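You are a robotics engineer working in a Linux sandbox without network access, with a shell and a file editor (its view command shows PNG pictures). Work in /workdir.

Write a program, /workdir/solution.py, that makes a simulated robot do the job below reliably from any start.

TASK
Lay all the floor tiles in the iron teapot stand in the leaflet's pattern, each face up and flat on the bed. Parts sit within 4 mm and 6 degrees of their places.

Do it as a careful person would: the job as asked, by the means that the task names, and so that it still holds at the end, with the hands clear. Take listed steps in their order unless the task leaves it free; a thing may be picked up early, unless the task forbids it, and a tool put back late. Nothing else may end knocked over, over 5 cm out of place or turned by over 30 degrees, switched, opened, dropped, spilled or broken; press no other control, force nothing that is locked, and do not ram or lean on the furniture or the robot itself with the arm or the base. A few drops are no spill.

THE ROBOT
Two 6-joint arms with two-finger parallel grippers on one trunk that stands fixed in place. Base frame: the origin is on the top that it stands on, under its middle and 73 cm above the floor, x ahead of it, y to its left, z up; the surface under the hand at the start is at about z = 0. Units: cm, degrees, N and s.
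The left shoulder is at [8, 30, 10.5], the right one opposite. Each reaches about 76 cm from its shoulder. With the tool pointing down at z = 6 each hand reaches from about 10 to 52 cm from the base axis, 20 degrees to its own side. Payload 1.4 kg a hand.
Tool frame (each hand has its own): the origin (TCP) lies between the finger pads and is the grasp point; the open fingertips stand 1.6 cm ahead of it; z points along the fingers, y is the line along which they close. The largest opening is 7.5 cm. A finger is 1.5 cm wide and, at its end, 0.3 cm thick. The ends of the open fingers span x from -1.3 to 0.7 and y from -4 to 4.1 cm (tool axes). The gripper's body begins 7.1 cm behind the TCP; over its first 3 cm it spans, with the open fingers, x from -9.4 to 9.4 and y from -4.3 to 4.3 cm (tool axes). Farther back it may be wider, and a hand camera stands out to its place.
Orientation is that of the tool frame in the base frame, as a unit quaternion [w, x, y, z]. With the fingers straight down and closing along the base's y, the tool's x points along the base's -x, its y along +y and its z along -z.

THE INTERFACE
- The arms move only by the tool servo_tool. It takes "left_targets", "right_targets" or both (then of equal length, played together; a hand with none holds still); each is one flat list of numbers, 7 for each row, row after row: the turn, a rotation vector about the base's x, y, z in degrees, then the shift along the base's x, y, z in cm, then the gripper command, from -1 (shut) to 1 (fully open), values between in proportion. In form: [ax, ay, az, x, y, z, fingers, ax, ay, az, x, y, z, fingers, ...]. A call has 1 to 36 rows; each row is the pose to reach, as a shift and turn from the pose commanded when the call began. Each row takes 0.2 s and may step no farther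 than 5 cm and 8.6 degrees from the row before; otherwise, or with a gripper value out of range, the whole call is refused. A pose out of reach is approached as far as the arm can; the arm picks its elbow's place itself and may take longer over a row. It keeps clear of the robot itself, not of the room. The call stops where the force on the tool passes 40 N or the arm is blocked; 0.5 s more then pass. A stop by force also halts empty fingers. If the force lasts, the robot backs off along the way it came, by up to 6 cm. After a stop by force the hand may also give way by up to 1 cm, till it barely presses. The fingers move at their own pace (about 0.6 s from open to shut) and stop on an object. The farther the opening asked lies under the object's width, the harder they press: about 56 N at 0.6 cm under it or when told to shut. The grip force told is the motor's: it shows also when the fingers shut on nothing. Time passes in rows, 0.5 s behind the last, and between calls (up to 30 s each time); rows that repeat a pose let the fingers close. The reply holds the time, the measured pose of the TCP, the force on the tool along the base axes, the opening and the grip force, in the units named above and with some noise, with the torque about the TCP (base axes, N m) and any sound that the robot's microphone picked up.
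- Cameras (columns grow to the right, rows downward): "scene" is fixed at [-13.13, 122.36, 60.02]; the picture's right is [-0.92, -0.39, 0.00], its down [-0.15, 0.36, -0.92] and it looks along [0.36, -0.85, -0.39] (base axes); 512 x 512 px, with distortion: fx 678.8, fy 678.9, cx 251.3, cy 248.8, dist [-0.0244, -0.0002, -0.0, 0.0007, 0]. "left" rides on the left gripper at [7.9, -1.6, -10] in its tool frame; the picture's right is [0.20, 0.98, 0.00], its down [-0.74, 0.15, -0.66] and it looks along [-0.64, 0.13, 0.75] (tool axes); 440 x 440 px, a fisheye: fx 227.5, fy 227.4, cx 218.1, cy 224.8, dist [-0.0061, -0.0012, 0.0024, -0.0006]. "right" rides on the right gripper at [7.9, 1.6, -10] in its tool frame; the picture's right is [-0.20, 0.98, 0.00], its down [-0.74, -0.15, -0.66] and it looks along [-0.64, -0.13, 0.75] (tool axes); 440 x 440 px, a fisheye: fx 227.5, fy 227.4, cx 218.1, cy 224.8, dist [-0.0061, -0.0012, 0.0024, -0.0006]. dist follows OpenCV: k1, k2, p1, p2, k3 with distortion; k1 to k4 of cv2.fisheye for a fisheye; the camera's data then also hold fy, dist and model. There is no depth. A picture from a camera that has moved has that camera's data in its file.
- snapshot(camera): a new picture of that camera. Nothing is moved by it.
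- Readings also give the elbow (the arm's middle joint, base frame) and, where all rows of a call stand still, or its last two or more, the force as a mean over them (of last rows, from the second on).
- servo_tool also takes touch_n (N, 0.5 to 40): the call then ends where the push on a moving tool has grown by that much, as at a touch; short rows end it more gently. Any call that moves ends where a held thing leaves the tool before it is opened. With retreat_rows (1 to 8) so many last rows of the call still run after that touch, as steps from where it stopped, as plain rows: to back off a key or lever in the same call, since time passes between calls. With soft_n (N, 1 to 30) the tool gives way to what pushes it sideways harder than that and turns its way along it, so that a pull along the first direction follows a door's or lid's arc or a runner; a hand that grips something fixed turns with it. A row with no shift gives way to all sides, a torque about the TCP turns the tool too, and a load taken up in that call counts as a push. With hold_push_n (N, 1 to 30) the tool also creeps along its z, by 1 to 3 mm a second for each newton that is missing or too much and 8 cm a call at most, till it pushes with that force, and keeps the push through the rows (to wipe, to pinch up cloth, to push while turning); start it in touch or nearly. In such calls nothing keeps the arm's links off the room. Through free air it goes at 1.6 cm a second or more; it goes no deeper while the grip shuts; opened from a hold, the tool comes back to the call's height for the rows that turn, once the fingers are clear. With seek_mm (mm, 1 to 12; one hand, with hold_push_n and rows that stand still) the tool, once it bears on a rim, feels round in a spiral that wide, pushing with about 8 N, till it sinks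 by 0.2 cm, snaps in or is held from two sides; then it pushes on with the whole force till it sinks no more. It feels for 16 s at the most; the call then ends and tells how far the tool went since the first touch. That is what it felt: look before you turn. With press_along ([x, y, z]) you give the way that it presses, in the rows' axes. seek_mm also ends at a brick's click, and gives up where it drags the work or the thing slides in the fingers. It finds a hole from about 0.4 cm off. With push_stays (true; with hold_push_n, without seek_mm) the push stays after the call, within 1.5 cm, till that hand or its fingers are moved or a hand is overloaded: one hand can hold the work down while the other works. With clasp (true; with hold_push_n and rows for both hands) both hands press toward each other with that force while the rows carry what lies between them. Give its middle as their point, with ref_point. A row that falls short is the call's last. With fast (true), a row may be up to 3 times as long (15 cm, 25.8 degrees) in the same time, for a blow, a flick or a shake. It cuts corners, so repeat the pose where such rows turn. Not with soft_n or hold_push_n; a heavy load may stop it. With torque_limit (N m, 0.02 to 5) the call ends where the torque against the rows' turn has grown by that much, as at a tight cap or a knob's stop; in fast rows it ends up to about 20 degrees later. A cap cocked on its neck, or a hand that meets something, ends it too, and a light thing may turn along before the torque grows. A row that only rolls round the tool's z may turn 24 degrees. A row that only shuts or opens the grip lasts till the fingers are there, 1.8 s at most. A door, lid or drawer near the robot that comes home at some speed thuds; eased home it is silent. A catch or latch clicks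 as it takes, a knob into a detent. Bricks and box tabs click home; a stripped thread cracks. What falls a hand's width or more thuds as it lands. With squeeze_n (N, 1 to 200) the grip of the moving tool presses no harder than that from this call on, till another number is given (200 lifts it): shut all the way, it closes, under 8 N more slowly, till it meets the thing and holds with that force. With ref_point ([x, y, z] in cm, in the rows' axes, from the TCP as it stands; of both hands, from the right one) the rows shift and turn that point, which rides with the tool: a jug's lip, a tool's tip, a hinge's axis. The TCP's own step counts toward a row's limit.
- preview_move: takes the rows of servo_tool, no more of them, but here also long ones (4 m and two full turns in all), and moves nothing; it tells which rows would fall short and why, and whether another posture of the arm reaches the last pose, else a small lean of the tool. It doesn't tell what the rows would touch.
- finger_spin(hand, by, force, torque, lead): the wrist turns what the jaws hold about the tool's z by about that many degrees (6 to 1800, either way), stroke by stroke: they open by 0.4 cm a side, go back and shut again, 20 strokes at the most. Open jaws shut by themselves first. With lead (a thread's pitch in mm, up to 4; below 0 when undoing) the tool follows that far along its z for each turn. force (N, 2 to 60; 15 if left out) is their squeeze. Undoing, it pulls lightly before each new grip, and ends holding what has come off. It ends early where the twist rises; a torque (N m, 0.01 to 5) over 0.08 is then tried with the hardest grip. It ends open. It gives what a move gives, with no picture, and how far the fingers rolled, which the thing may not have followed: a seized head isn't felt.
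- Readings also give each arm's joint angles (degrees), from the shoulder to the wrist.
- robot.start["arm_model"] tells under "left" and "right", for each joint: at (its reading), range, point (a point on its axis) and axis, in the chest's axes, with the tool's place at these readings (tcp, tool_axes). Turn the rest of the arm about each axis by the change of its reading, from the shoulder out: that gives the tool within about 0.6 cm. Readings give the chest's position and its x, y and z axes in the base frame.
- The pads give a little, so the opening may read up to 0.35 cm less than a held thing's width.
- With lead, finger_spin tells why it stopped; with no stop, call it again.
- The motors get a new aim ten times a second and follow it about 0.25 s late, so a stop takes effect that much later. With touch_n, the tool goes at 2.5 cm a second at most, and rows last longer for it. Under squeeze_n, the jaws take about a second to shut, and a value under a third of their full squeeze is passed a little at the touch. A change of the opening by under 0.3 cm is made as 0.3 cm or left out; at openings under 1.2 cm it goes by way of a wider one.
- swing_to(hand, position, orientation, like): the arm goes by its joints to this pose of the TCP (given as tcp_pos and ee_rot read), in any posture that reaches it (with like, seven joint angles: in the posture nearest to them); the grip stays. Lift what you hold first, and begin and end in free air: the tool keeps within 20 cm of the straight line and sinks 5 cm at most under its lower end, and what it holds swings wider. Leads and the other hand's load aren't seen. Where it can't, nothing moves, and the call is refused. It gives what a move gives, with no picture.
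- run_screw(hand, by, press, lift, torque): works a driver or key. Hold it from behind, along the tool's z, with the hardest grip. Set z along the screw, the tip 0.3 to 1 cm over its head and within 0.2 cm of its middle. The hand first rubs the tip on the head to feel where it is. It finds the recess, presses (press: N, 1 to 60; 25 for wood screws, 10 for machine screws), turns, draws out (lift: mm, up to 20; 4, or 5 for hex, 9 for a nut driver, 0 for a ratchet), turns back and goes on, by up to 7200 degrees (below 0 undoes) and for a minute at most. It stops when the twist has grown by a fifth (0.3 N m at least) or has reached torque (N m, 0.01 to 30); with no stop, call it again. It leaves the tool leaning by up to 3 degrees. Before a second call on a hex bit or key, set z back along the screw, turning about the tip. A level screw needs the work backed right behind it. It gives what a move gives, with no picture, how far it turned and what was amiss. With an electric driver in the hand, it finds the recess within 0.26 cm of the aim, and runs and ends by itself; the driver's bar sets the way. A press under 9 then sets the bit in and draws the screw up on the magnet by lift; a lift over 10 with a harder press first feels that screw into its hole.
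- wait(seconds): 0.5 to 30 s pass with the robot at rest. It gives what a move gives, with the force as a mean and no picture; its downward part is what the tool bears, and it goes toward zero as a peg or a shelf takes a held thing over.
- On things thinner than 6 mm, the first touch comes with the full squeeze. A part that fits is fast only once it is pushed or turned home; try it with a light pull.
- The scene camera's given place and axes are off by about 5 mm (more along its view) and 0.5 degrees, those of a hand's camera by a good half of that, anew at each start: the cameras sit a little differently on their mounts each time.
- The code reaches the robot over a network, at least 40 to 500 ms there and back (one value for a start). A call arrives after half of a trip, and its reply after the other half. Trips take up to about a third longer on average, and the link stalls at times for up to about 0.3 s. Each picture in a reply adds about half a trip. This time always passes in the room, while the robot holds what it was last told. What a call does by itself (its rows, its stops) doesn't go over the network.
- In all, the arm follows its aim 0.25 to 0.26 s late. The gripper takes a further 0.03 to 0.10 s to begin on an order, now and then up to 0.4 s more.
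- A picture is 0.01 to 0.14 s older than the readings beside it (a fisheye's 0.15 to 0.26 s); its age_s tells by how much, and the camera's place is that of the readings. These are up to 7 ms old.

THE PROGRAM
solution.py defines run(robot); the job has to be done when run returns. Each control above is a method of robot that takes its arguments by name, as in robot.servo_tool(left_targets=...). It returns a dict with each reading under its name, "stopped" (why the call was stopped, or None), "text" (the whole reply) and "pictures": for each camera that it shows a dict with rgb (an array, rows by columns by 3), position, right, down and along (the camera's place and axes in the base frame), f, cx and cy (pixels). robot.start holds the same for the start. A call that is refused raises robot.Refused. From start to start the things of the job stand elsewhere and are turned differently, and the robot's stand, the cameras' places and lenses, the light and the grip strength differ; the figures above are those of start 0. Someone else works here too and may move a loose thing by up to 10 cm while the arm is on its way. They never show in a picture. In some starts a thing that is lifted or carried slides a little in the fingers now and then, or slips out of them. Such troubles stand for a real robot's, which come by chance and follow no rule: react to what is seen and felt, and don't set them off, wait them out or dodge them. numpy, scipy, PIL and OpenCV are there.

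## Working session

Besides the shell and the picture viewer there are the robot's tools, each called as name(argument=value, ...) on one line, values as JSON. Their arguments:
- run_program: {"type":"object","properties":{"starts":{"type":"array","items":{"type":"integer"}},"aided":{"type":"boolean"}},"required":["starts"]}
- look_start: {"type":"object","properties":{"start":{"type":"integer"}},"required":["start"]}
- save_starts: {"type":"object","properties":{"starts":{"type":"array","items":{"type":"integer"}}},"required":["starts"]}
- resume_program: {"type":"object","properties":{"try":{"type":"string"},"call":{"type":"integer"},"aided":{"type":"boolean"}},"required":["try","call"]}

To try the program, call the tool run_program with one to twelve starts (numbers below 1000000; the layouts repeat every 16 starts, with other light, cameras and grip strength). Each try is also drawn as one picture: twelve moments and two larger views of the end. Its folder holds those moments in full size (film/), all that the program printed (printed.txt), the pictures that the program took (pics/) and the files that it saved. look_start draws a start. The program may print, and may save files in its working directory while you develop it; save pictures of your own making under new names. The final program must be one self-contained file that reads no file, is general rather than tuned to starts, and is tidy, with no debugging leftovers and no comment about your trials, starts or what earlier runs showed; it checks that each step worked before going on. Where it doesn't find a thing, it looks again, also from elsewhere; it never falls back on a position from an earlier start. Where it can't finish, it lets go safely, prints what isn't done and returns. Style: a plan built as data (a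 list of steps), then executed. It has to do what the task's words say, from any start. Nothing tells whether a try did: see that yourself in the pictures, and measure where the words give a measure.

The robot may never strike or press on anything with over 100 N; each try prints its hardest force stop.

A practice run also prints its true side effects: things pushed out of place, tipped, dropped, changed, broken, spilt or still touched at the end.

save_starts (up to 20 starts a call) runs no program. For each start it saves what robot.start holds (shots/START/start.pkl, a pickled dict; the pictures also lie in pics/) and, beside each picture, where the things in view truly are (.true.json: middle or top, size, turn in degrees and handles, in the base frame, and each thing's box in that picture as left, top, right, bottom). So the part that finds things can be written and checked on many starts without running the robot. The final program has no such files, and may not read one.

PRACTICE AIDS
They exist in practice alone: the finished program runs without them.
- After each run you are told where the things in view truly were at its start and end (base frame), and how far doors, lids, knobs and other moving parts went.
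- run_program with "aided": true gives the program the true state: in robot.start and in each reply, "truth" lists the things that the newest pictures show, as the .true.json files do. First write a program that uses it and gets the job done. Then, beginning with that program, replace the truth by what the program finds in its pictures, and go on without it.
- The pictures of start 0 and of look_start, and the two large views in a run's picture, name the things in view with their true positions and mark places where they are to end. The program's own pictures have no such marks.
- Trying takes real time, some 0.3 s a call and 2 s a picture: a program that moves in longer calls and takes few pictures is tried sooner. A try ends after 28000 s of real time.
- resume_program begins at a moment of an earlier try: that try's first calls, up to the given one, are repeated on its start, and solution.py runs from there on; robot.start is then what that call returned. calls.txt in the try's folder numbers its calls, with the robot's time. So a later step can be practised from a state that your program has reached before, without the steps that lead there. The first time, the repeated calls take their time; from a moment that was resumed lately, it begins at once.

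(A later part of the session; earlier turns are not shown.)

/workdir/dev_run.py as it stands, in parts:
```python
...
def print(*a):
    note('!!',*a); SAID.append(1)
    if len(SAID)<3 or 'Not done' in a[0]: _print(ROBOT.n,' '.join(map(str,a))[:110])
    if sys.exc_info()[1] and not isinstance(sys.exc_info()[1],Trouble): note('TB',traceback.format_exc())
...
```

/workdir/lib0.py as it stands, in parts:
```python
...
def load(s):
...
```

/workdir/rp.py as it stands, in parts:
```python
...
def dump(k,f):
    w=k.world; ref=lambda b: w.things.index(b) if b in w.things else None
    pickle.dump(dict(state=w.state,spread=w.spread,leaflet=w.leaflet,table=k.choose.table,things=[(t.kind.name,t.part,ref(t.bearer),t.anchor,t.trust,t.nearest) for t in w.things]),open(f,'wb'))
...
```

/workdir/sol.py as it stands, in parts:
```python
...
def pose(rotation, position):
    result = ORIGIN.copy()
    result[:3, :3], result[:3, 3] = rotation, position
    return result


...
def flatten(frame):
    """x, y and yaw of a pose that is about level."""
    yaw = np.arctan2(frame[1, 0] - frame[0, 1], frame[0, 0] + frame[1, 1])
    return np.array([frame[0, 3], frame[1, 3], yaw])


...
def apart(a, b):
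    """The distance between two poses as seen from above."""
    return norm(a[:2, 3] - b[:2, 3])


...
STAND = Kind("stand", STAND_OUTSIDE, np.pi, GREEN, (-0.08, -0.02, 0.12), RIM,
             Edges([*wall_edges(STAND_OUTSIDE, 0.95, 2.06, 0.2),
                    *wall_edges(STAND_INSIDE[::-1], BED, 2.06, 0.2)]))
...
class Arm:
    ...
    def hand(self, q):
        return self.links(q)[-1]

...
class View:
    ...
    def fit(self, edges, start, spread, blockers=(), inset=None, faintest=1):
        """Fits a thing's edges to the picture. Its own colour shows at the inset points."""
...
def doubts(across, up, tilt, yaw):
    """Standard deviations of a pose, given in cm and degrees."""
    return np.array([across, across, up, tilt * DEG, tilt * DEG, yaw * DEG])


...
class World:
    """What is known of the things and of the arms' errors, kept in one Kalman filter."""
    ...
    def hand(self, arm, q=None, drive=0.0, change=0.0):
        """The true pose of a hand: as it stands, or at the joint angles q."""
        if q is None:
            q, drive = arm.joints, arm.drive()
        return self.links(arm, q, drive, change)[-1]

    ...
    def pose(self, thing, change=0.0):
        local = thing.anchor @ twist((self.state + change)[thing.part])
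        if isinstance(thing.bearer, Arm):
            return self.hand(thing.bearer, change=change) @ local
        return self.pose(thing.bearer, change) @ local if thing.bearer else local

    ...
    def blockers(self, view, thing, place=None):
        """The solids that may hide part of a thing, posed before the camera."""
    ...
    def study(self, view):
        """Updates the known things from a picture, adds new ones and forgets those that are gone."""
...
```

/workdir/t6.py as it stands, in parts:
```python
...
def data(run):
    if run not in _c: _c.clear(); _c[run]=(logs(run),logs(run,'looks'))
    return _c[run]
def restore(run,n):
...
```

View /workdir/v/a.png

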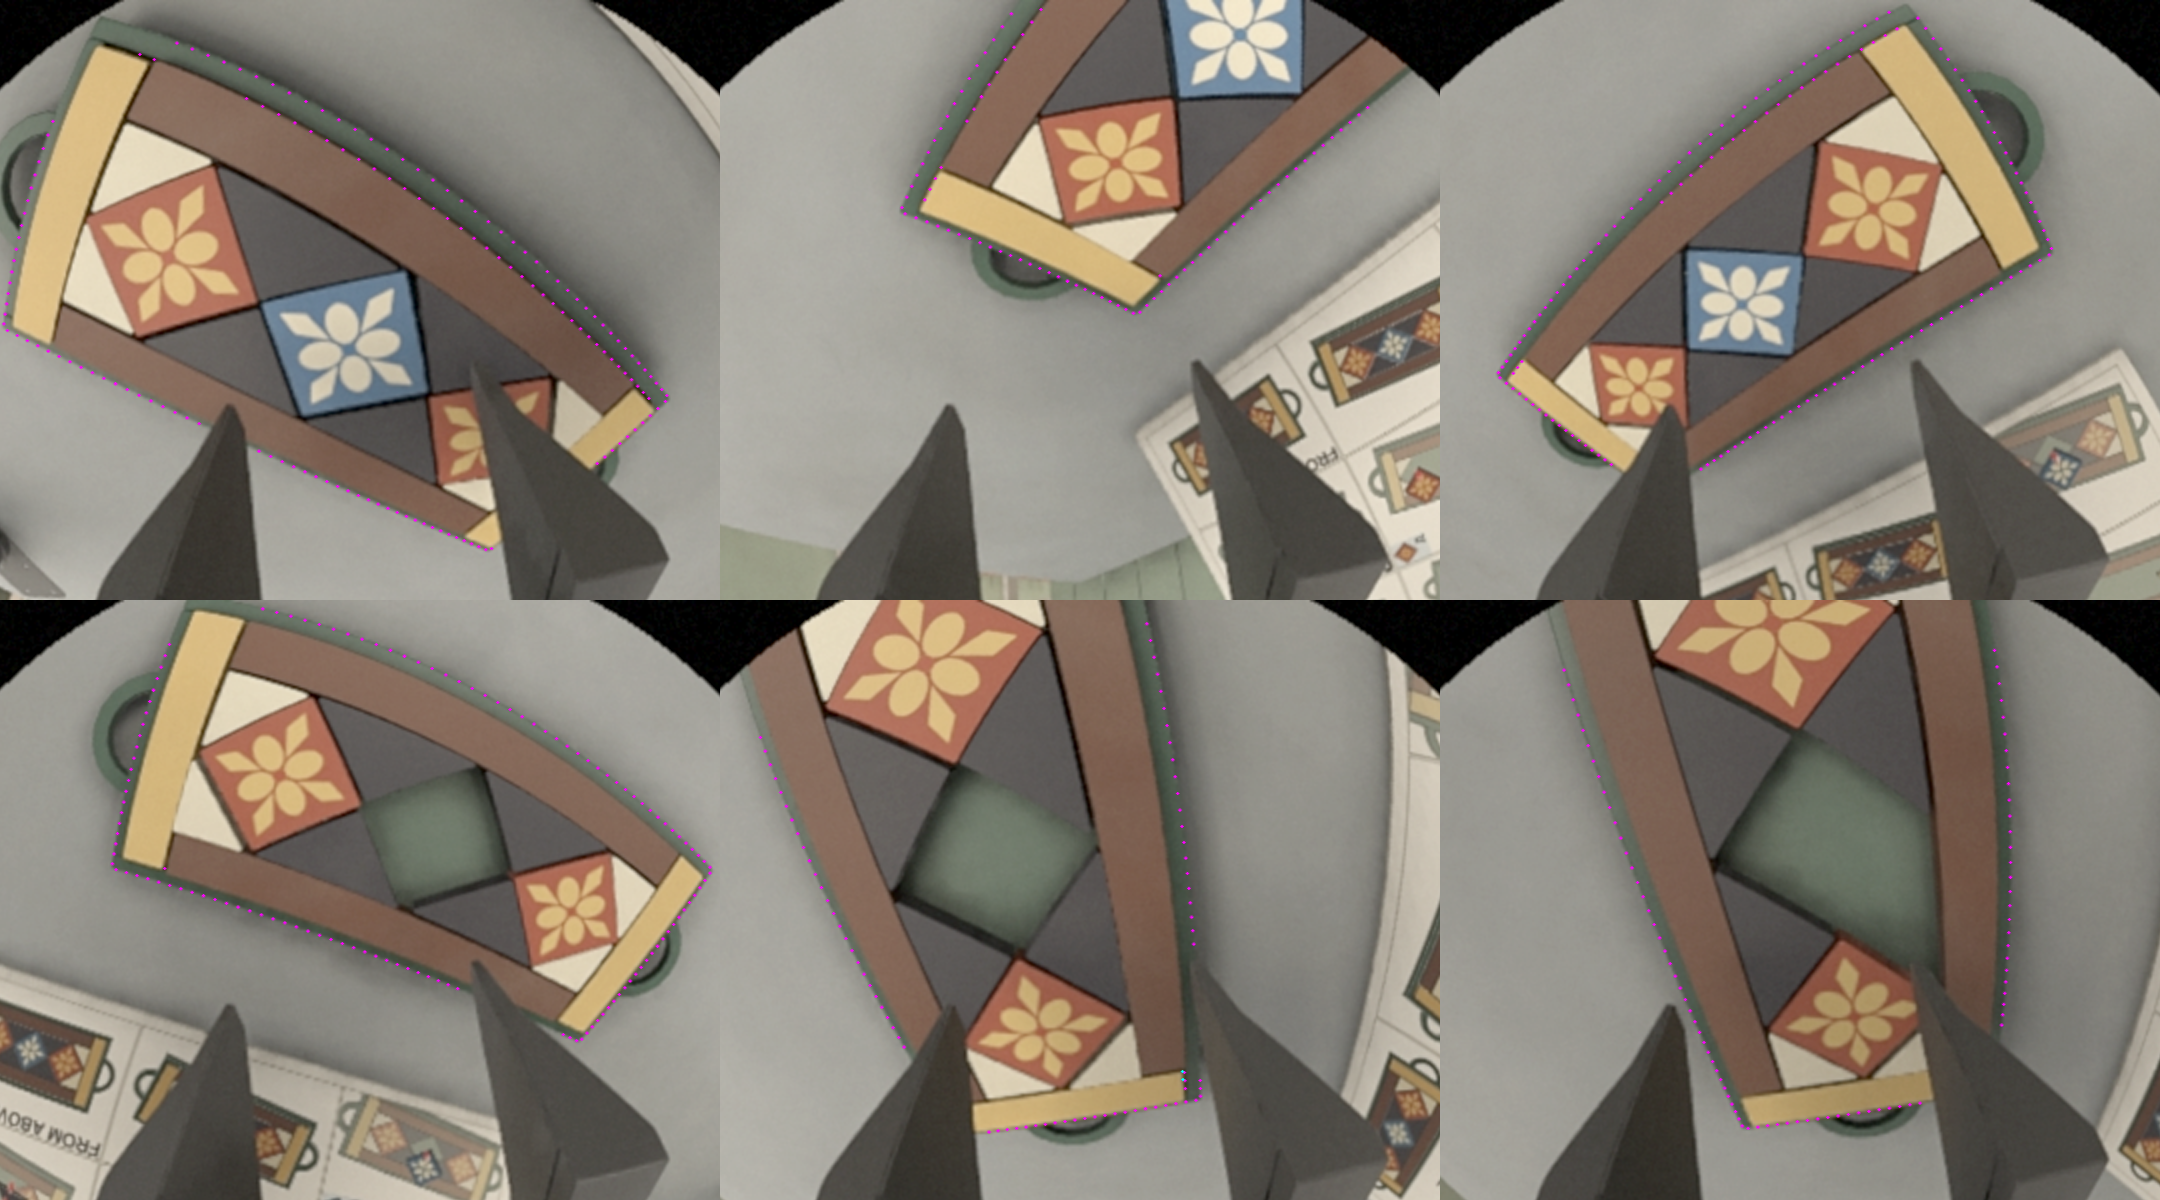

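```bash
cd /workdir && sed -n '/^def hides/,/^def /p;/^def paint/,/^def /p;/^def sample/,/^def /p;/^def flatten/,/^def /p;/^def level/,/^def /p;/^def outside/,/^def /p' sol.py; cat > a67.py <<'E'
from t6 import *
World.discover=lambda *a:0
_s=World.sight; World.sight=lambda w,v,t,s=None: t.kind is not STAND and _s(w,v,t,s)
R=[]
for run in sys.argv[2:]:
    K=data(run)[1]; ns=[n for n in K if sum(isinstance(t[2],int) for t in K[n]['things'])>=3]
    for n in ns[::-3]:
        k,w,v=restore(run,n); S=w.stand
        if apart(w.hand(v.arm),w.pose(S))>22: continue
        w.study(v)
        if sum(t.seen_in is v for t in w.laid)<3: continue
        P=inv(v.camera)@w.pose(S); row=[]
        for m in (-.02,.2,.3,.4):
            seen=v.fit(STAND.edges,P,np.diag(doubts(.1,.01,.02,.1)**2),[(a,b,max(c,m)) for a,b,c in w.blockers(v,S)],None,1)
            row.append([seen.support,*flatten(inv(P)@seen.pose)[:2]*10,*10/np.sqrt(np.diag(seen.curvature)[:2]+1e-9)] if seen else [0,0,0,99,99])
        R.append((run,n,row))
pickle.dump(R,open(sys.argv[1],'wb'))
E
(timeout 560 python3 a67.py r1.pkl 041_start244 041_start224 041_start242 041_start238 041_start249 & timeout 560 python3 a67.py r2.pkl 041_start243 041_start241 040_start231 040_start233 041_start250; wait); python3 - <<'E'
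import pickle,numpy as np
R=pickle.load(open('r1.pkl','rb'))+pickle.load(open('r2.pkl','rb')); A=np.array([r[2] for r in R]); print(len(R))
for i,m in enumerate((-.02,.2,.3,.4)):
    a=A[:,i]; ok=a[:,0]>.7; print(m,'ok',ok.sum(),end=' | ')
    for j in (0,1):
        e=a[ok&(a[:,3+j]<1),1+j]; print('n',len(e),'rms %.2f'%np.sqrt((e**2).mean()),'>1:',(abs(e)>1).sum(),'>2:',(abs(e)>2).sum(),'max %.1f'%abs(e).max(),end=' | ')
    print()
E
```

```text
def level(x, y, yaw, z=0.0):
    return shift([x, y, z]) @ turn(yaw * Z)


def flatten(frame):
def flatten(frame):
    """x, y and yaw of a pose that is about level."""
    yaw = np.arctan2(frame[1, 0] - frame[0, 1], frame[0, 0] + frame[1, 1])
    return np.array([frame[0, 3], frame[1, 3], yaw])


def tilt_of(frame):
def outside(planes, points):
    """How far, at least, each point lies outside a convex solid."""
    return (points @ planes[:, :-1].T + planes[:, -1]).max(-1)


def gap(first, second):
def hides(planes, eye, points, margin):
    """Which of the points a convex solid, grown by the margin, hides from the eye."""
    rate = (points - eye) @ planes[:, :3].T + 1e-9
    when = (margin - planes[:, :3] @ eye - planes[:, 3]) / rate
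    enters = np.where(rate < 0, when, 0).max(1, initial=0)
    return enters < np.where(rate > 0, when, 1).min(1, initial=0.997)


# ------------------------------------------------------------------------------------ the things

THICK, BEVEL, BED, RIM = 1.2, 0.04, 1.42, 2.1
FLOORS = (0, THICK, BED, RIM, BED + THICK)  # the heights that things may rest at
STAND_OUTSIDE, STAND_INSIDE = rectangle(27.65, 13.25), rectangle(26.1, 11.7)
HANDLES, WITHIN_BORDERS = rectangle(32.9, 7.0), rectangle(21.7, 7.3)
TABLE, GREEN, WARM, LIGHT, DARK, BLUE, OTHER, BEIGE = range(8)  # what a pixel's colour looks like
BACK_TONE = (0.12, 0.22, 0.02)


class Edges:
    """Points along a thing's edges, with the normals of the two faces that meet there."""

    def __init__(self, lines):
        rows = [(a + at * unit(b - a), unit(b - a), first, second, weight, number)
                for number, (a, b, first, second, weight) in enumerate(lines)
                for at in np.linspace(0.25, norm(b - a) - 0.25, int(6 + 1.5 * norm(b - a)))]
        self.points, self.along, self.first, self.second, self.weight, self.line = map(
            np.array, zip(*rows))
        self.column = np.unique(self.points[:, :2].round(3), axis=0, return_inverse=True)[1].ravel()


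def wall_edges(outline, low, high, low_weight):
def sample(image, pixels, method=cv2.INTER_NEAREST):
    grid = pixels.reshape(len(pixels), -1, 2).astype(np.float32)
    return cv2.remap(image, grid, None, method).reshape(pixels.shape[:-1] + image.shape[2:])


def blur(image, sigma):
def paint(image, pixels, value, margin=0):
    """Fills the convex hull of the pixels."""
    hull = cv2.convexHull((pixels * 16).astype(np.int32))
    cv2.fillConvexPoly(image, hull, value, shift=4)
    if margin:
        cv2.polylines(image, [hull], True, value, 2 * margin, shift=4)
    return image


class Lens:
    """A hand camera's fisheye."""

    def __init__(self, picture):
        self.focal = np.array([picture["f"], picture["fy"]])
        self.centre = np.array([picture["cx"], picture["cy"]])
        self.bend = np.polynomial.Polynomial([1, *picture["dist"]])
        offsets = np.indices(picture["rgb"].shape[1::-1]).T - self.centre
        angle = radius = norm(offsets / self.focal, axis=2, keepdims=True)
        for _ in range(4):
            angle = radius / self.bend(angle ** 2)
        self.rays = np.dstack([unit(offsets / self.focal) * np.sin(angle), np.cos(angle)])
        self.clear = (norm(offsets, axis=2) < LENS_CIRCLE).astype(np.uint8)
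        self.clear[GRIPPER_ROW:] = self.clear[:4] = self.clear[:, :4] = self.clear[:, -4:] = 0

    def project(self, points):
        angle = np.arctan2(norm(points[..., :2], axis=-1, keepdims=True), points[..., 2:])
        radius = angle * self.bend(np.minimum(angle ** 2, 2))
        return unit(points[..., :2]) * radius * self.focal + self.centre


@dataclass
class Sighting:
    """A thing's pose before the camera, and how the misfit of its edges grows away from it."""
    pose: np.ndarray
    curvature: np.ndarray
    pull: np.ndarray
    support: float
    doubt: float


class View:
    """A picture from a hand, with the arm's readings at that moment."""

    def __init__(self, arm, lens, rgb):
        self.arm, self.joints, self.drive, self.opening = arm, arm.joints, arm.drive(), arm.opening
        self.lens, self.rgb = lens, rgb.astype(np.float32)
        self.grain = np.median(norm(np.diff(self.rgb, axis=1), axis=2)[lens.clear[:, 1:] > 0])
        self.camera = self.clear = self.tone = self.colours = None

    def place(self, camera, mount, leaflet):
        """Sets the camera's pose, masks the arm and the leaflet, and sorts the pixels by colour."""
        self.camera, self.clear = camera, self.lens.clear.copy()
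        for side, cut in product((1, -1), range(3)):
            corners = finger_cuts(self.opening, side)[cut:cut + 2].reshape(-1, 3)
            paint(self.clear, self.lens.project(apply(inv(mount), corners)), 0, 4)
        shoulder, *_, hand = self.arm.links(self.joints)
        self.mask(UPPER_ARM_SHELL, inv(shoulder) @ hand @ mount, 30)
        if leaflet is not None:
            self.mask(faces(LEAFLET), inv(leaflet) @ camera, 100)
        red, green, blue = np.moveaxis(np.log(blur(self.rgb, 0.8) + 8), 2, 0)
        tone = np.dstack([(red + green + blue) / 3, red - blue, green - (red + blue) / 2])
        self.tone = tone - self.table_tone(tone)
        bright, warm, green = np.moveaxis(self.tone, 2, 0)
        blue = cv2.morphologyEx(self.clear * (warm < -0.16), cv2.MORPH_CLOSE, np.ones((9, 9)))
        self.colours = np.select(
            [ndimage.binary_fill_holes(blue), warm > 0.24, (green > 0.06) & (bright < 0.15),
             bright > 0.11, bright < -0.42, abs(warm) < 0.12],
            [BLUE, WARM, GREEN, LIGHT, DARK, TABLE], OTHER).astype(np.uint8)

    def mask(self, solid, eye, depth):
        ahead = apply(eye, depth * self.lens.rays.reshape(-1, 3))
        self.clear[hides(solid, eye[:3, 3], ahead, 0).reshape(self.clear.shape)] = 0

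    def table_tone(self, tone):
        """The tone that the bare table has, or would have, at each pixel."""
        coarse, rays = blur(tone, 1.5)[::4, ::4], self.lens.rays[::4, ::4]
        down = np.maximum(-rays @ self.camera[2, :3], 0.01)
        rough = cv2.morphologyEx(coarse, cv2.MORPH_GRADIENT, np.ones((3, 3))).max(2)
        grey = (self.clear[::4, ::4] > 0) & (abs(coarse[..., 1:]) < [0.45, 0.075]).all(2)
        calm = grey & (rough < 0.07) & (self.camera[2, 3] / down < 80) & (coarse[..., 0] > 4.2)
        areas = (4 / self.lens.focal[0] * self.camera[2, 3]) ** 2 / down ** 3
        patches, count = ndimage.label(calm)
        wide = [patches == n for n in range(1, count + 1) if areas[patches == n].sum() > 50]
        tones = np.array([np.median(coarse[patch], axis=0) for patch in wide]).reshape(-1, 3)
        merits = [np.log(patch.sum()) - 30 * abs(green) - 4 * abs(warm)
                  for patch, (_, warm, green) in zip(wide, tones)]
        if not wide:
            return np.median(coarse[grey], axis=0)
        main = tones[np.argmax(merits)]
        bare = np.any(np.array(wide)[(abs(tones - main) < [0.3, 0.1, 0.04]).all(1)], axis=0)
        sums = np.dstack([coarse - main, np.ones(bare.shape)]) * bare[..., None]
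        sums = blur(sums, 3) + 0.03 * blur(sums, 15)
        return main + cv2.resize(sums[..., :3] / (sums[..., 3:] + 1e-6), tone.shape[1::-1])

    def coloured(self, kind):
        """The pixels that have a kind's colour. The tiles' backs look like cream in the shade."""
        tone = blur(self.tone, 1)
        beige = (abs(tone - BACK_TONE) < [0.5, 0.065, 0.04]).all(2) & (tone @ [-0.15, 1, 0] > 0.17)
        dull = kind.colour == BEIGE or (kind.colour == LIGHT and kind.height > THICK)
        return np.uint8(np.where(beige, dull, self.colours == kind.colour))

    def pixels(self, points):
        return self.lens.project(apply(inv(self.camera), points))

    def shows(self, points, blockers=()):
        """Which of the points, given before the camera, are in sight."""
        seen = sample(self.clear, self.lens.project(points)) > 0
        for frame, solid, margin in blockers:
            seen &= ~hides(solid, inv(frame)[:3, 3], apply(inv(frame), points), margin)
        return seen

    def trace(self, edges, frame, blockers):
        """The edge points in sight: index, pixel, outward normal and its rate with the pose."""
        eye = unit(inv(frame)[:3, 3] - edges.points)
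        facing = np.maximum((eye * edges.first).sum(1), (eye * edges.second).sum(1)) > 0.03
        index = np.flatnonzero(facing & self.shows(apply(frame, edges.points), blockers))
        points = edges.points[index]
        pixels = self.lens.project(apply(frame, points))
        ahead = self.lens.project(apply(frame, points + 0.01 * edges.along[index]))
        normals = unit(ahead - pixels) @ [[0, 1], [-1, 0]]
        rates = slope(lambda six: (self.lens.project(apply(frame @ twist(six), points))
                                   * normals).sum(1), 6)
        return index, pixels, normals, rates

    def contrast(self, pixels, normals, reach, own):
        """The change of colour across each edge point, and whether the thing's own colour ends there."""
        steps = np.arange(-reach - 1.5, reach + 0.6, 0.5)
        across = pixels[:, None] + steps[:, None] * normals[:, None]
        aside = normals[:, None] @ [[0, 1], [-1, 0]]
        colours = sum(sample(self.rgb, across + n * aside, cv2.INTER_CUBIC) for n in (-1, 0, 1)) / 3
        change = norm(colours[:, 4:] - colours[:, 2:-2], axis=2)
        away = np.nan_to_num(norm(colours - own[:, None], axis=2))
        ends = np.where(away[:, 4:] < away[:, 2:-2], 0.1, 1) / (1 + (away[:, :-4] / (12 + 0.1 * change)) ** 2)
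        return steps[3:-1], change, np.maximum(ends, 0.1)

    def doubt(self, edges, frame, spread):
        """By how many pixels the edges may well be off."""
        rates = self.trace(edges, frame, ())[3]
        return np.sqrt(((rates @ spread) * rates).sum(1).max(initial=0))

    def narrowed(self, edges, frame, spread):
        """What is left of a pose's spread once its edges are known to within a pixel or two."""
        rates = self.trace(edges, frame, ())[3]
        return inv(inv(spread) + rates.T @ rates / (2 * len(rates) + 1))

    def search(self, edges, frame, spread, doubt, blockers, own):
        """Finds the edges from afar, by drawing poses from an ever narrower cloud."""
        index, pixels, normals, rates = self.trace(edges, frame, blockers)
        if doubt < 1 or len(index) < 10:
            return np.zeros(6)
        steps, change, ends = self.contrast(pixels, normals, int(3 * doubt + 2), own(frame, index))
        sharp = change - ndimage.grey_opening(change, size=(1, 11))
        merit = sharp / (sharp + 7) * (ends if doubt < 4 else 1)
        random, mean, cloud = np.random.default_rng(0), np.zeros(6), spread
        for width in np.geomspace(doubt + 1, 1, 11):
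            smooth = ndimage.gaussian_filter1d(merit, width, axis=1)
            tries = random.multivariate_normal(mean, cloud, 800, method="cholesky")
            bins = np.clip(np.rint(2 * (tries @ rates.T - steps[0])).astype(int), 0, len(steps) - 1)
            scores = (smooth[np.arange(len(index)), bins].sum(1)
                      - 0.2 * ((tries @ inv(spread)) * tries).sum(1))
            best = tries[np.argsort(-scores)[:50]]
            mean, cloud = best.mean(0), (best - mean).T @ (best - mean) / 42
        return mean

    def fit(self, edges, start, spread, blockers=(), inset=None, faintest=1):
        """Fits a thing's edges to the picture. Its own colour shows at the inset points."""
        def own(frame, index):
            if inset is None:
                return np.full((len(index), 3), np.nan)
            colours = sample(self.rgb, self.lens.project(apply(frame, inset[index])))
            return np.where(edges.weight[index, None] == 1, colours, np.nan)

        doubt = self.doubt(edges, start, spread)
        if doubt > 40:
            return None
        moved = self.search(edges, start, spread, doubt, blockers, own)
        moved += self.search(edges, start @ twist(moved), spread / 9, doubt / 3, blockers, own)
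        for width in (2.0, 1.4, 1.2):
            frame = start @ twist(moved)
            index, pixels, normals, rates = self.trace(edges, frame, blockers)
            if len(index) < 10:
                return None
            offsets, strength, ends = nearest_peaks(*self.contrast(pixels, normals, 4, own(frame, index)), width)
            line = edges.line[index]
            crowd = np.bincount(line, minlength=1)[line]
            worth = edges.weight[index] * ends * strength / (strength + 10) * np.minimum(3 / crowd, 0.5)
            step = np.zeros(6)
            for _ in range(6):
                misfit = offsets - rates @ step
                weighted = rates.T * worth / (PIXEL_NOISE * (1 + (misfit / (0.6 * width)) ** 2)) ** 2
                step = solve(weighted @ rates + inv(spread), weighted @ offsets - solve(spread, moved))
            moved = moved + step
        columns = edges.column[index]
        found = columns[(abs(misfit) < 1) & (strength > 1.5 * self.grain + faintest)]
        support = np.average(np.isin(columns, found),
                             weights=np.minimum(crowd ** -0.5, 0.35) / np.bincount(columns)[columns])
        return Sighting(frame, weighted @ rates, weighted @ offsets, support, doubt)

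    def patches(self, kind, part, least):
        """The patches in a part of the picture that have a kind's colour and roughly its size."""
        eye, rays = self.camera[:3, 3], self.lens.rays @ self.camera[:3, :3].T
        down = np.maximum(-rays[..., 2], 0.01)
        areas = ((eye[2] - THICK) / self.lens.focal[0]) ** 2 / down ** 3
        right = (self.colours == kind.colour) & (part > 0) & (eye[2] / down < 85) & (down > 0.33)
        ground = eye[:2] + rays[right, :2] * eye[2] / down[right, None]
        right[right] = np.min([outside(faces(foot), ground) for foot in FEET], axis=0) > 0.1
        labels, count = ndimage.label(ndimage.binary_opening(right))
        sizes = ndimage.sum(areas, labels, np.arange(count) + 1) / ConvexHull(kind.outline).volume
        return [labels == n + 1 for n in np.flatnonzero((least < sizes) & (sizes < 5))]

    def match(self, kind, votes):
        """The pose on the table in which a thing of this kind covers the pixels that vote for it most."""
        eye, height = self.camera[:3, 3], kind.height
        rays = self.lens.rays[votes == 1] @ self.camera[:3, :3].T
        middle = eye[:2] + np.median(rays[:, :2] / rays[:, 2:], axis=0) * (height - eye[2])
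        cell = kind.radius / 24
        grid = middle + cell * np.mgrid[-64:65, -64:65].T
        votes = sample(np.float32(votes),
                       self.pixels(np.dstack([grid, np.full((129, 129), height)])), cv2.INTER_LINEAR)
        foot = (eye[:2] - middle) * height / eye[2] / cell
        found = []
        for yaw in np.linspace(0, kind.period, 36, endpoint=False):
            face, whole = np.zeros((2, 89, 89), np.float32)
            for outline in (kind.outline, HANDLES) if kind is STAND else (kind.outline,):
                top = outline @ level(0, 0, yaw)[:2, :2].T / cell + 44
                paint(face, top, 1)
                paint(whole, np.vstack([top, top + foot]), 1)
            scores = (cv2.matchTemplate(votes.clip(0), whole + 0.3 * face, cv2.TM_CCORR)
                      + cv2.matchTemplate(votes.clip(None, 0), face + 0.3 * whole, cv2.TM_CCORR))
            _, score, _, (column, row) = cv2.minMaxLoc(scores)
            found.append((score, *grid[row + 44, column + 44], yaw))
        return level(*max(found)[1:])


def nearest_peaks(steps, change, favour, width):
300
-0.02 ok 300 | n 276 rms 1.06 >1: 42 >2: 28 max 3.7 | n 299 rms 0.20 >1: 0 >2: 0 max 0.9 | 
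0.2 ok 300 | n 258 rms 0.35 >1: 4 >2: 0 max 1.6 | n 299 rms 0.26 >1: 0 >2: 0 max 0.9 | 
0.3 ok 298 | n 248 rms 0.35 >1: 4 >2: 0 max 1.6 | n 297 rms 0.28 >1: 2 >2: 0 max 1.1 | 
0.4 ok 280 | n 243 rms 0.35 >1: 4 >2: 0 max 1.3 | n 276 rms 0.31 >1: 2 >2: 0 max 1.1 | 
```

```bash
cd /workdir && ls src && wc -l src/*.py && cat src/55_fallen.py
```

```text
10_geometry.py
20_things.py
30_arm.py
40_vision.py
50_world.py
55_fallen.py
60_motion.py
70_choices.py
80_skills.py
90_plan.py
   154 src/10_geometry.py
   145 src/20_things.py
   188 src/30_arm.py
   264 src/40_vision.py
   457 src/50_world.py
   131 src/55_fallen.py
   292 src/60_motion.py
   364 src/70_choices.py
   544 src/80_skills.py
    44 src/90_plan.py
  2583 total

# ------------------------------------------------------------------------------------ fallen tiles

VIEW_SPREAD = np.diag(doubts(0.04, 0.04, 0.2, 0.2) ** 2)
LEAST_MERIT = 0.72


class Seeker:
    """Makes out a tile that may lie at any height and slant, in pictures from several sides."""

    def __init__(self, world, tile, views):
        self.world, self.tile, self.kind, self.views = world, tile, tile.kind, views
        alike = [other for other in world.tiles
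                 if other is not tile and self.kind.colour in (BEIGE, other.kind.colour)]
        self.clues = []  # for each picture: where it has the tile's colour, edges and a clear view
        for view in views:
            change = norm(np.dstack(np.gradient(blur(view.rgb, 0.8), axis=(0, 1))), axis=2)
            colour = view.coloured(self.kind) * (0.6 + 0.4 * world.unexplained(view, alike))
            layers = np.dstack([colour, change / (change + 8), view.clear])
            self.clues.append(np.float32(layers * view.clear[..., None]))

    def likeness(self, points, clues):
        """How well the points fall on the tile's colour and on edges, in the pictures that show them."""
        sums = sum(sample(clue, view.pixels(points), cv2.INTER_LINEAR) for view, clue in zip(self.views, clues))
        return sums[..., :2].mean(-2) / (sums[..., 2:].mean(-2) + 0.5)

    def scores(self, frames, clues):
        top, border = (points @ frames[:, :3, :3].transpose(0, 2, 1) + frames[:, None, :3, 3]
                       for points in (self.kind.top[::3], self.kind.border))
        return self.likeness(top, clues)[:, 0] * (0.2 + self.likeness(border, clues)[:, 1])

    def guesses(self, point):
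        """Poses round a point that suit the pictures: drawn at random, then bettered step by step."""
        kind, random = self.kind, np.random.default_rng(0)
        spots = random.uniform([-11, -11, 0], [11, 11, BED + THICK], (30000, 3)) + point * [1, 1, 0]
        odds = self.likeness(spots[:, None] + kind.height * Z, self.clues)[:, 0] ** 6 + 1e-9
        frames = np.array([level(x, y, random.uniform(0, kind.period), z)
                           for x, y, z in random.choice(spots, 3000, p=odds / odds.sum(dtype=float))])
        slants = np.minimum(1 / np.ptp(kind.outline, axis=0)[::-1], 0.36 / kind.height)
        play = np.r_[1, 1, 1, slants, 1 / kind.radius]
        for step, count in zip(np.geomspace(0.6, 0.1, 8), np.geomspace(60, 8, 8).astype(int)):
            clues = [blur(clue, 5 * step) for clue in self.clues]
            frames = frames[np.argsort(-self.scores(frames, clues))[:count]]
            changes = np.array([ORIGIN, *map(twist, random.normal(0, step * play, (1500 // count, 6)))])
            frames = np.array([frame @ changes[self.scores(frame @ changes, clues).argmax()] for frame in frames])
        return [(frame, np.diag((0.2 * play) ** 2)) for frame in frames]

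    def refine(self, frame, spread):
        """Fits the tile to one picture after the other: its mean support, pose and spread."""
        world, kind, supports = self.world, self.kind, []
        for view, clue in zip(self.views, self.clues):
            blockers = world.blockers(view, self.tile, frame)
            if view.shows(apply(inv(view.camera) @ frame, kind.top)).mean() < 0.4:
                continue
            seen = view.fit(kind.edges, inv(view.camera) @ frame, spread + VIEW_SPREAD, blockers, kind.inset)
            if seen:
                top = apply(seen.pose, kind.top)
                right = view.shows(top, blockers) & (sample(clue, view.lens.project(top))[:, 0] > 0)
                supports.append(seen.support * min(1, 1.25 * right.sum() / (view.shows(top).sum() + 1)))
                if supports[-1] > 0.5:
                    frame, spread = view.camera @ seen.pose, inv(inv(spread) + 0.1 * seen.curvature)
            else:
                supports.append(0)
        return sum(supports) / max(len(supports), len(self.views) / 2), frame, spread

    def levelled(self, frame):
        """The pose in which the tile would rest level there, on the table or on the bed."""
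        inside = outside(faces(placed(STAND_INSIDE, self.world.pose(self.world.stand))), frame[:2, 3]) < 0
        return level(*flatten(frame @ shift(self.kind.height * Z)), BED * inside)

    def rests(self, frame):
        return self.kind.lies_flat(frame, self.levelled(frame)[2, 3])

    def merit(self, support, frame):
        """What speaks for a pose: more where it is level, nothing where it is sunk in something."""
        corners = apply(frame, self.kind.corners)
        core = np.vstack([(corners + corners.mean(0)) / 2, corners.mean(0)])
        taken = any(outside(other.kind.solid @ inv(self.world.pose(other)), core).min() < -0.15
                    for other in self.world.tiles if other is not self.tile)
        sunk = core[:, 2].min() < -0.15 or frame[2, 3] < -0.45
        return 0 if taken or sunk else support + 0.06 * self.rests(frame)

    def best_pose(self, point, *expected):
        """The merit and the pose that the pictures bear out best."""
        def ranked(guesses):
            fits = [self.refine(*self.refine(*guess)[1:]) for guess in guesses]
            return sorted(((self.merit(support, frame), frame) for support, frame, _ in fits), key=itemgetter(0))
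        fits = ranked(self.guesses(point))
        expected += tuple(self.levelled(frame) for _, frame in fits[-3:])
        return max(fits + ranked((frame, np.diag((2 * SET_DOWN) ** 2)) for frame in expected), key=itemgetter(0))

    def unlike_back(self, frame, side):
        """How far the warmth of one face of a tile on its edge is from that of a tile's back."""
        kind, warmths, weights = self.kind, [(self.kind.tone[1] + BACK_TONE[1]) / 2], [0.002]
        spots = np.vstack([kind.top * [0.8, 0, up] for up in (0.35, 0.55, 0.75)]) + side * THICK / 2 * Y
        for view in self.views:
            seen = inv(view.camera) @ frame
            shown = view.shows(apply(seen, spots), self.world.blockers(view, self.tile, frame))
            warmths += [*sample(view.tone, view.lens.project(apply(seen, spots)))[:, 1]]
            weights += [*shown * max(0, -side * seen[:3, 1] @ unit(seen[:3, 3])) ** 2 / len(spots)]
        return abs(np.average(warmths, weights=weights) - BACK_TONE[1])

    def enter(self, frame):
        """Adds the tile to what is known: as laid if it has fallen into a free place."""
        world, tile, flat = self.world, self.tile, self.levelled(frame)
        world.put(tile, frame, ASKEW)
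        if self.rests(frame):
            in_place = any(is_near(flat, world.goal(tile, slot.pose), 1.5, 60 / self.kind.radius)
                           for slot in PATTERN if slot.kind is self.kind and not world.tile_in(slot))
            world.put(tile, flat, SET_DOWN, world.stand if in_place else None)
        if self.kind.height > THICK:
            tile.back = min((1, -1), key=lambda side: self.unlike_back(frame, side))
        tile.trust, tile.nearest = 3, CLOSE_UP
        world.things.append(tile)

    def check_flat(self):
        """Makes sure that a laid tile doesn't ride on the rim or on a neighbour."""
        expected = self.world.pose(self.tile)
        merit, frame = self.best_pose(expected[:3, 3], expected)
        if merit > LEAST_MERIT and apply(frame, self.kind.corners)[:, 2].max() > BED + THICK + 0.4:
            self.world.put(self.tile, frame, ASKEW)
            raise Trouble(f"a {self.kind.name} doesn't lie flat")


def seek(world, kind, views, point):
    """Looks for a missing tile round a point, whichever way up it lies."""
    seekers = [Seeker(world, world.new_thing(way), views) for way in (kind, *kind.overturned())]
    merit, frame, seeker = max(((*seeker.best_pose(point), seeker) for seeker in seekers), key=itemgetter(0))
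    if merit > LEAST_MERIT:
        seeker.enter(frame)
```

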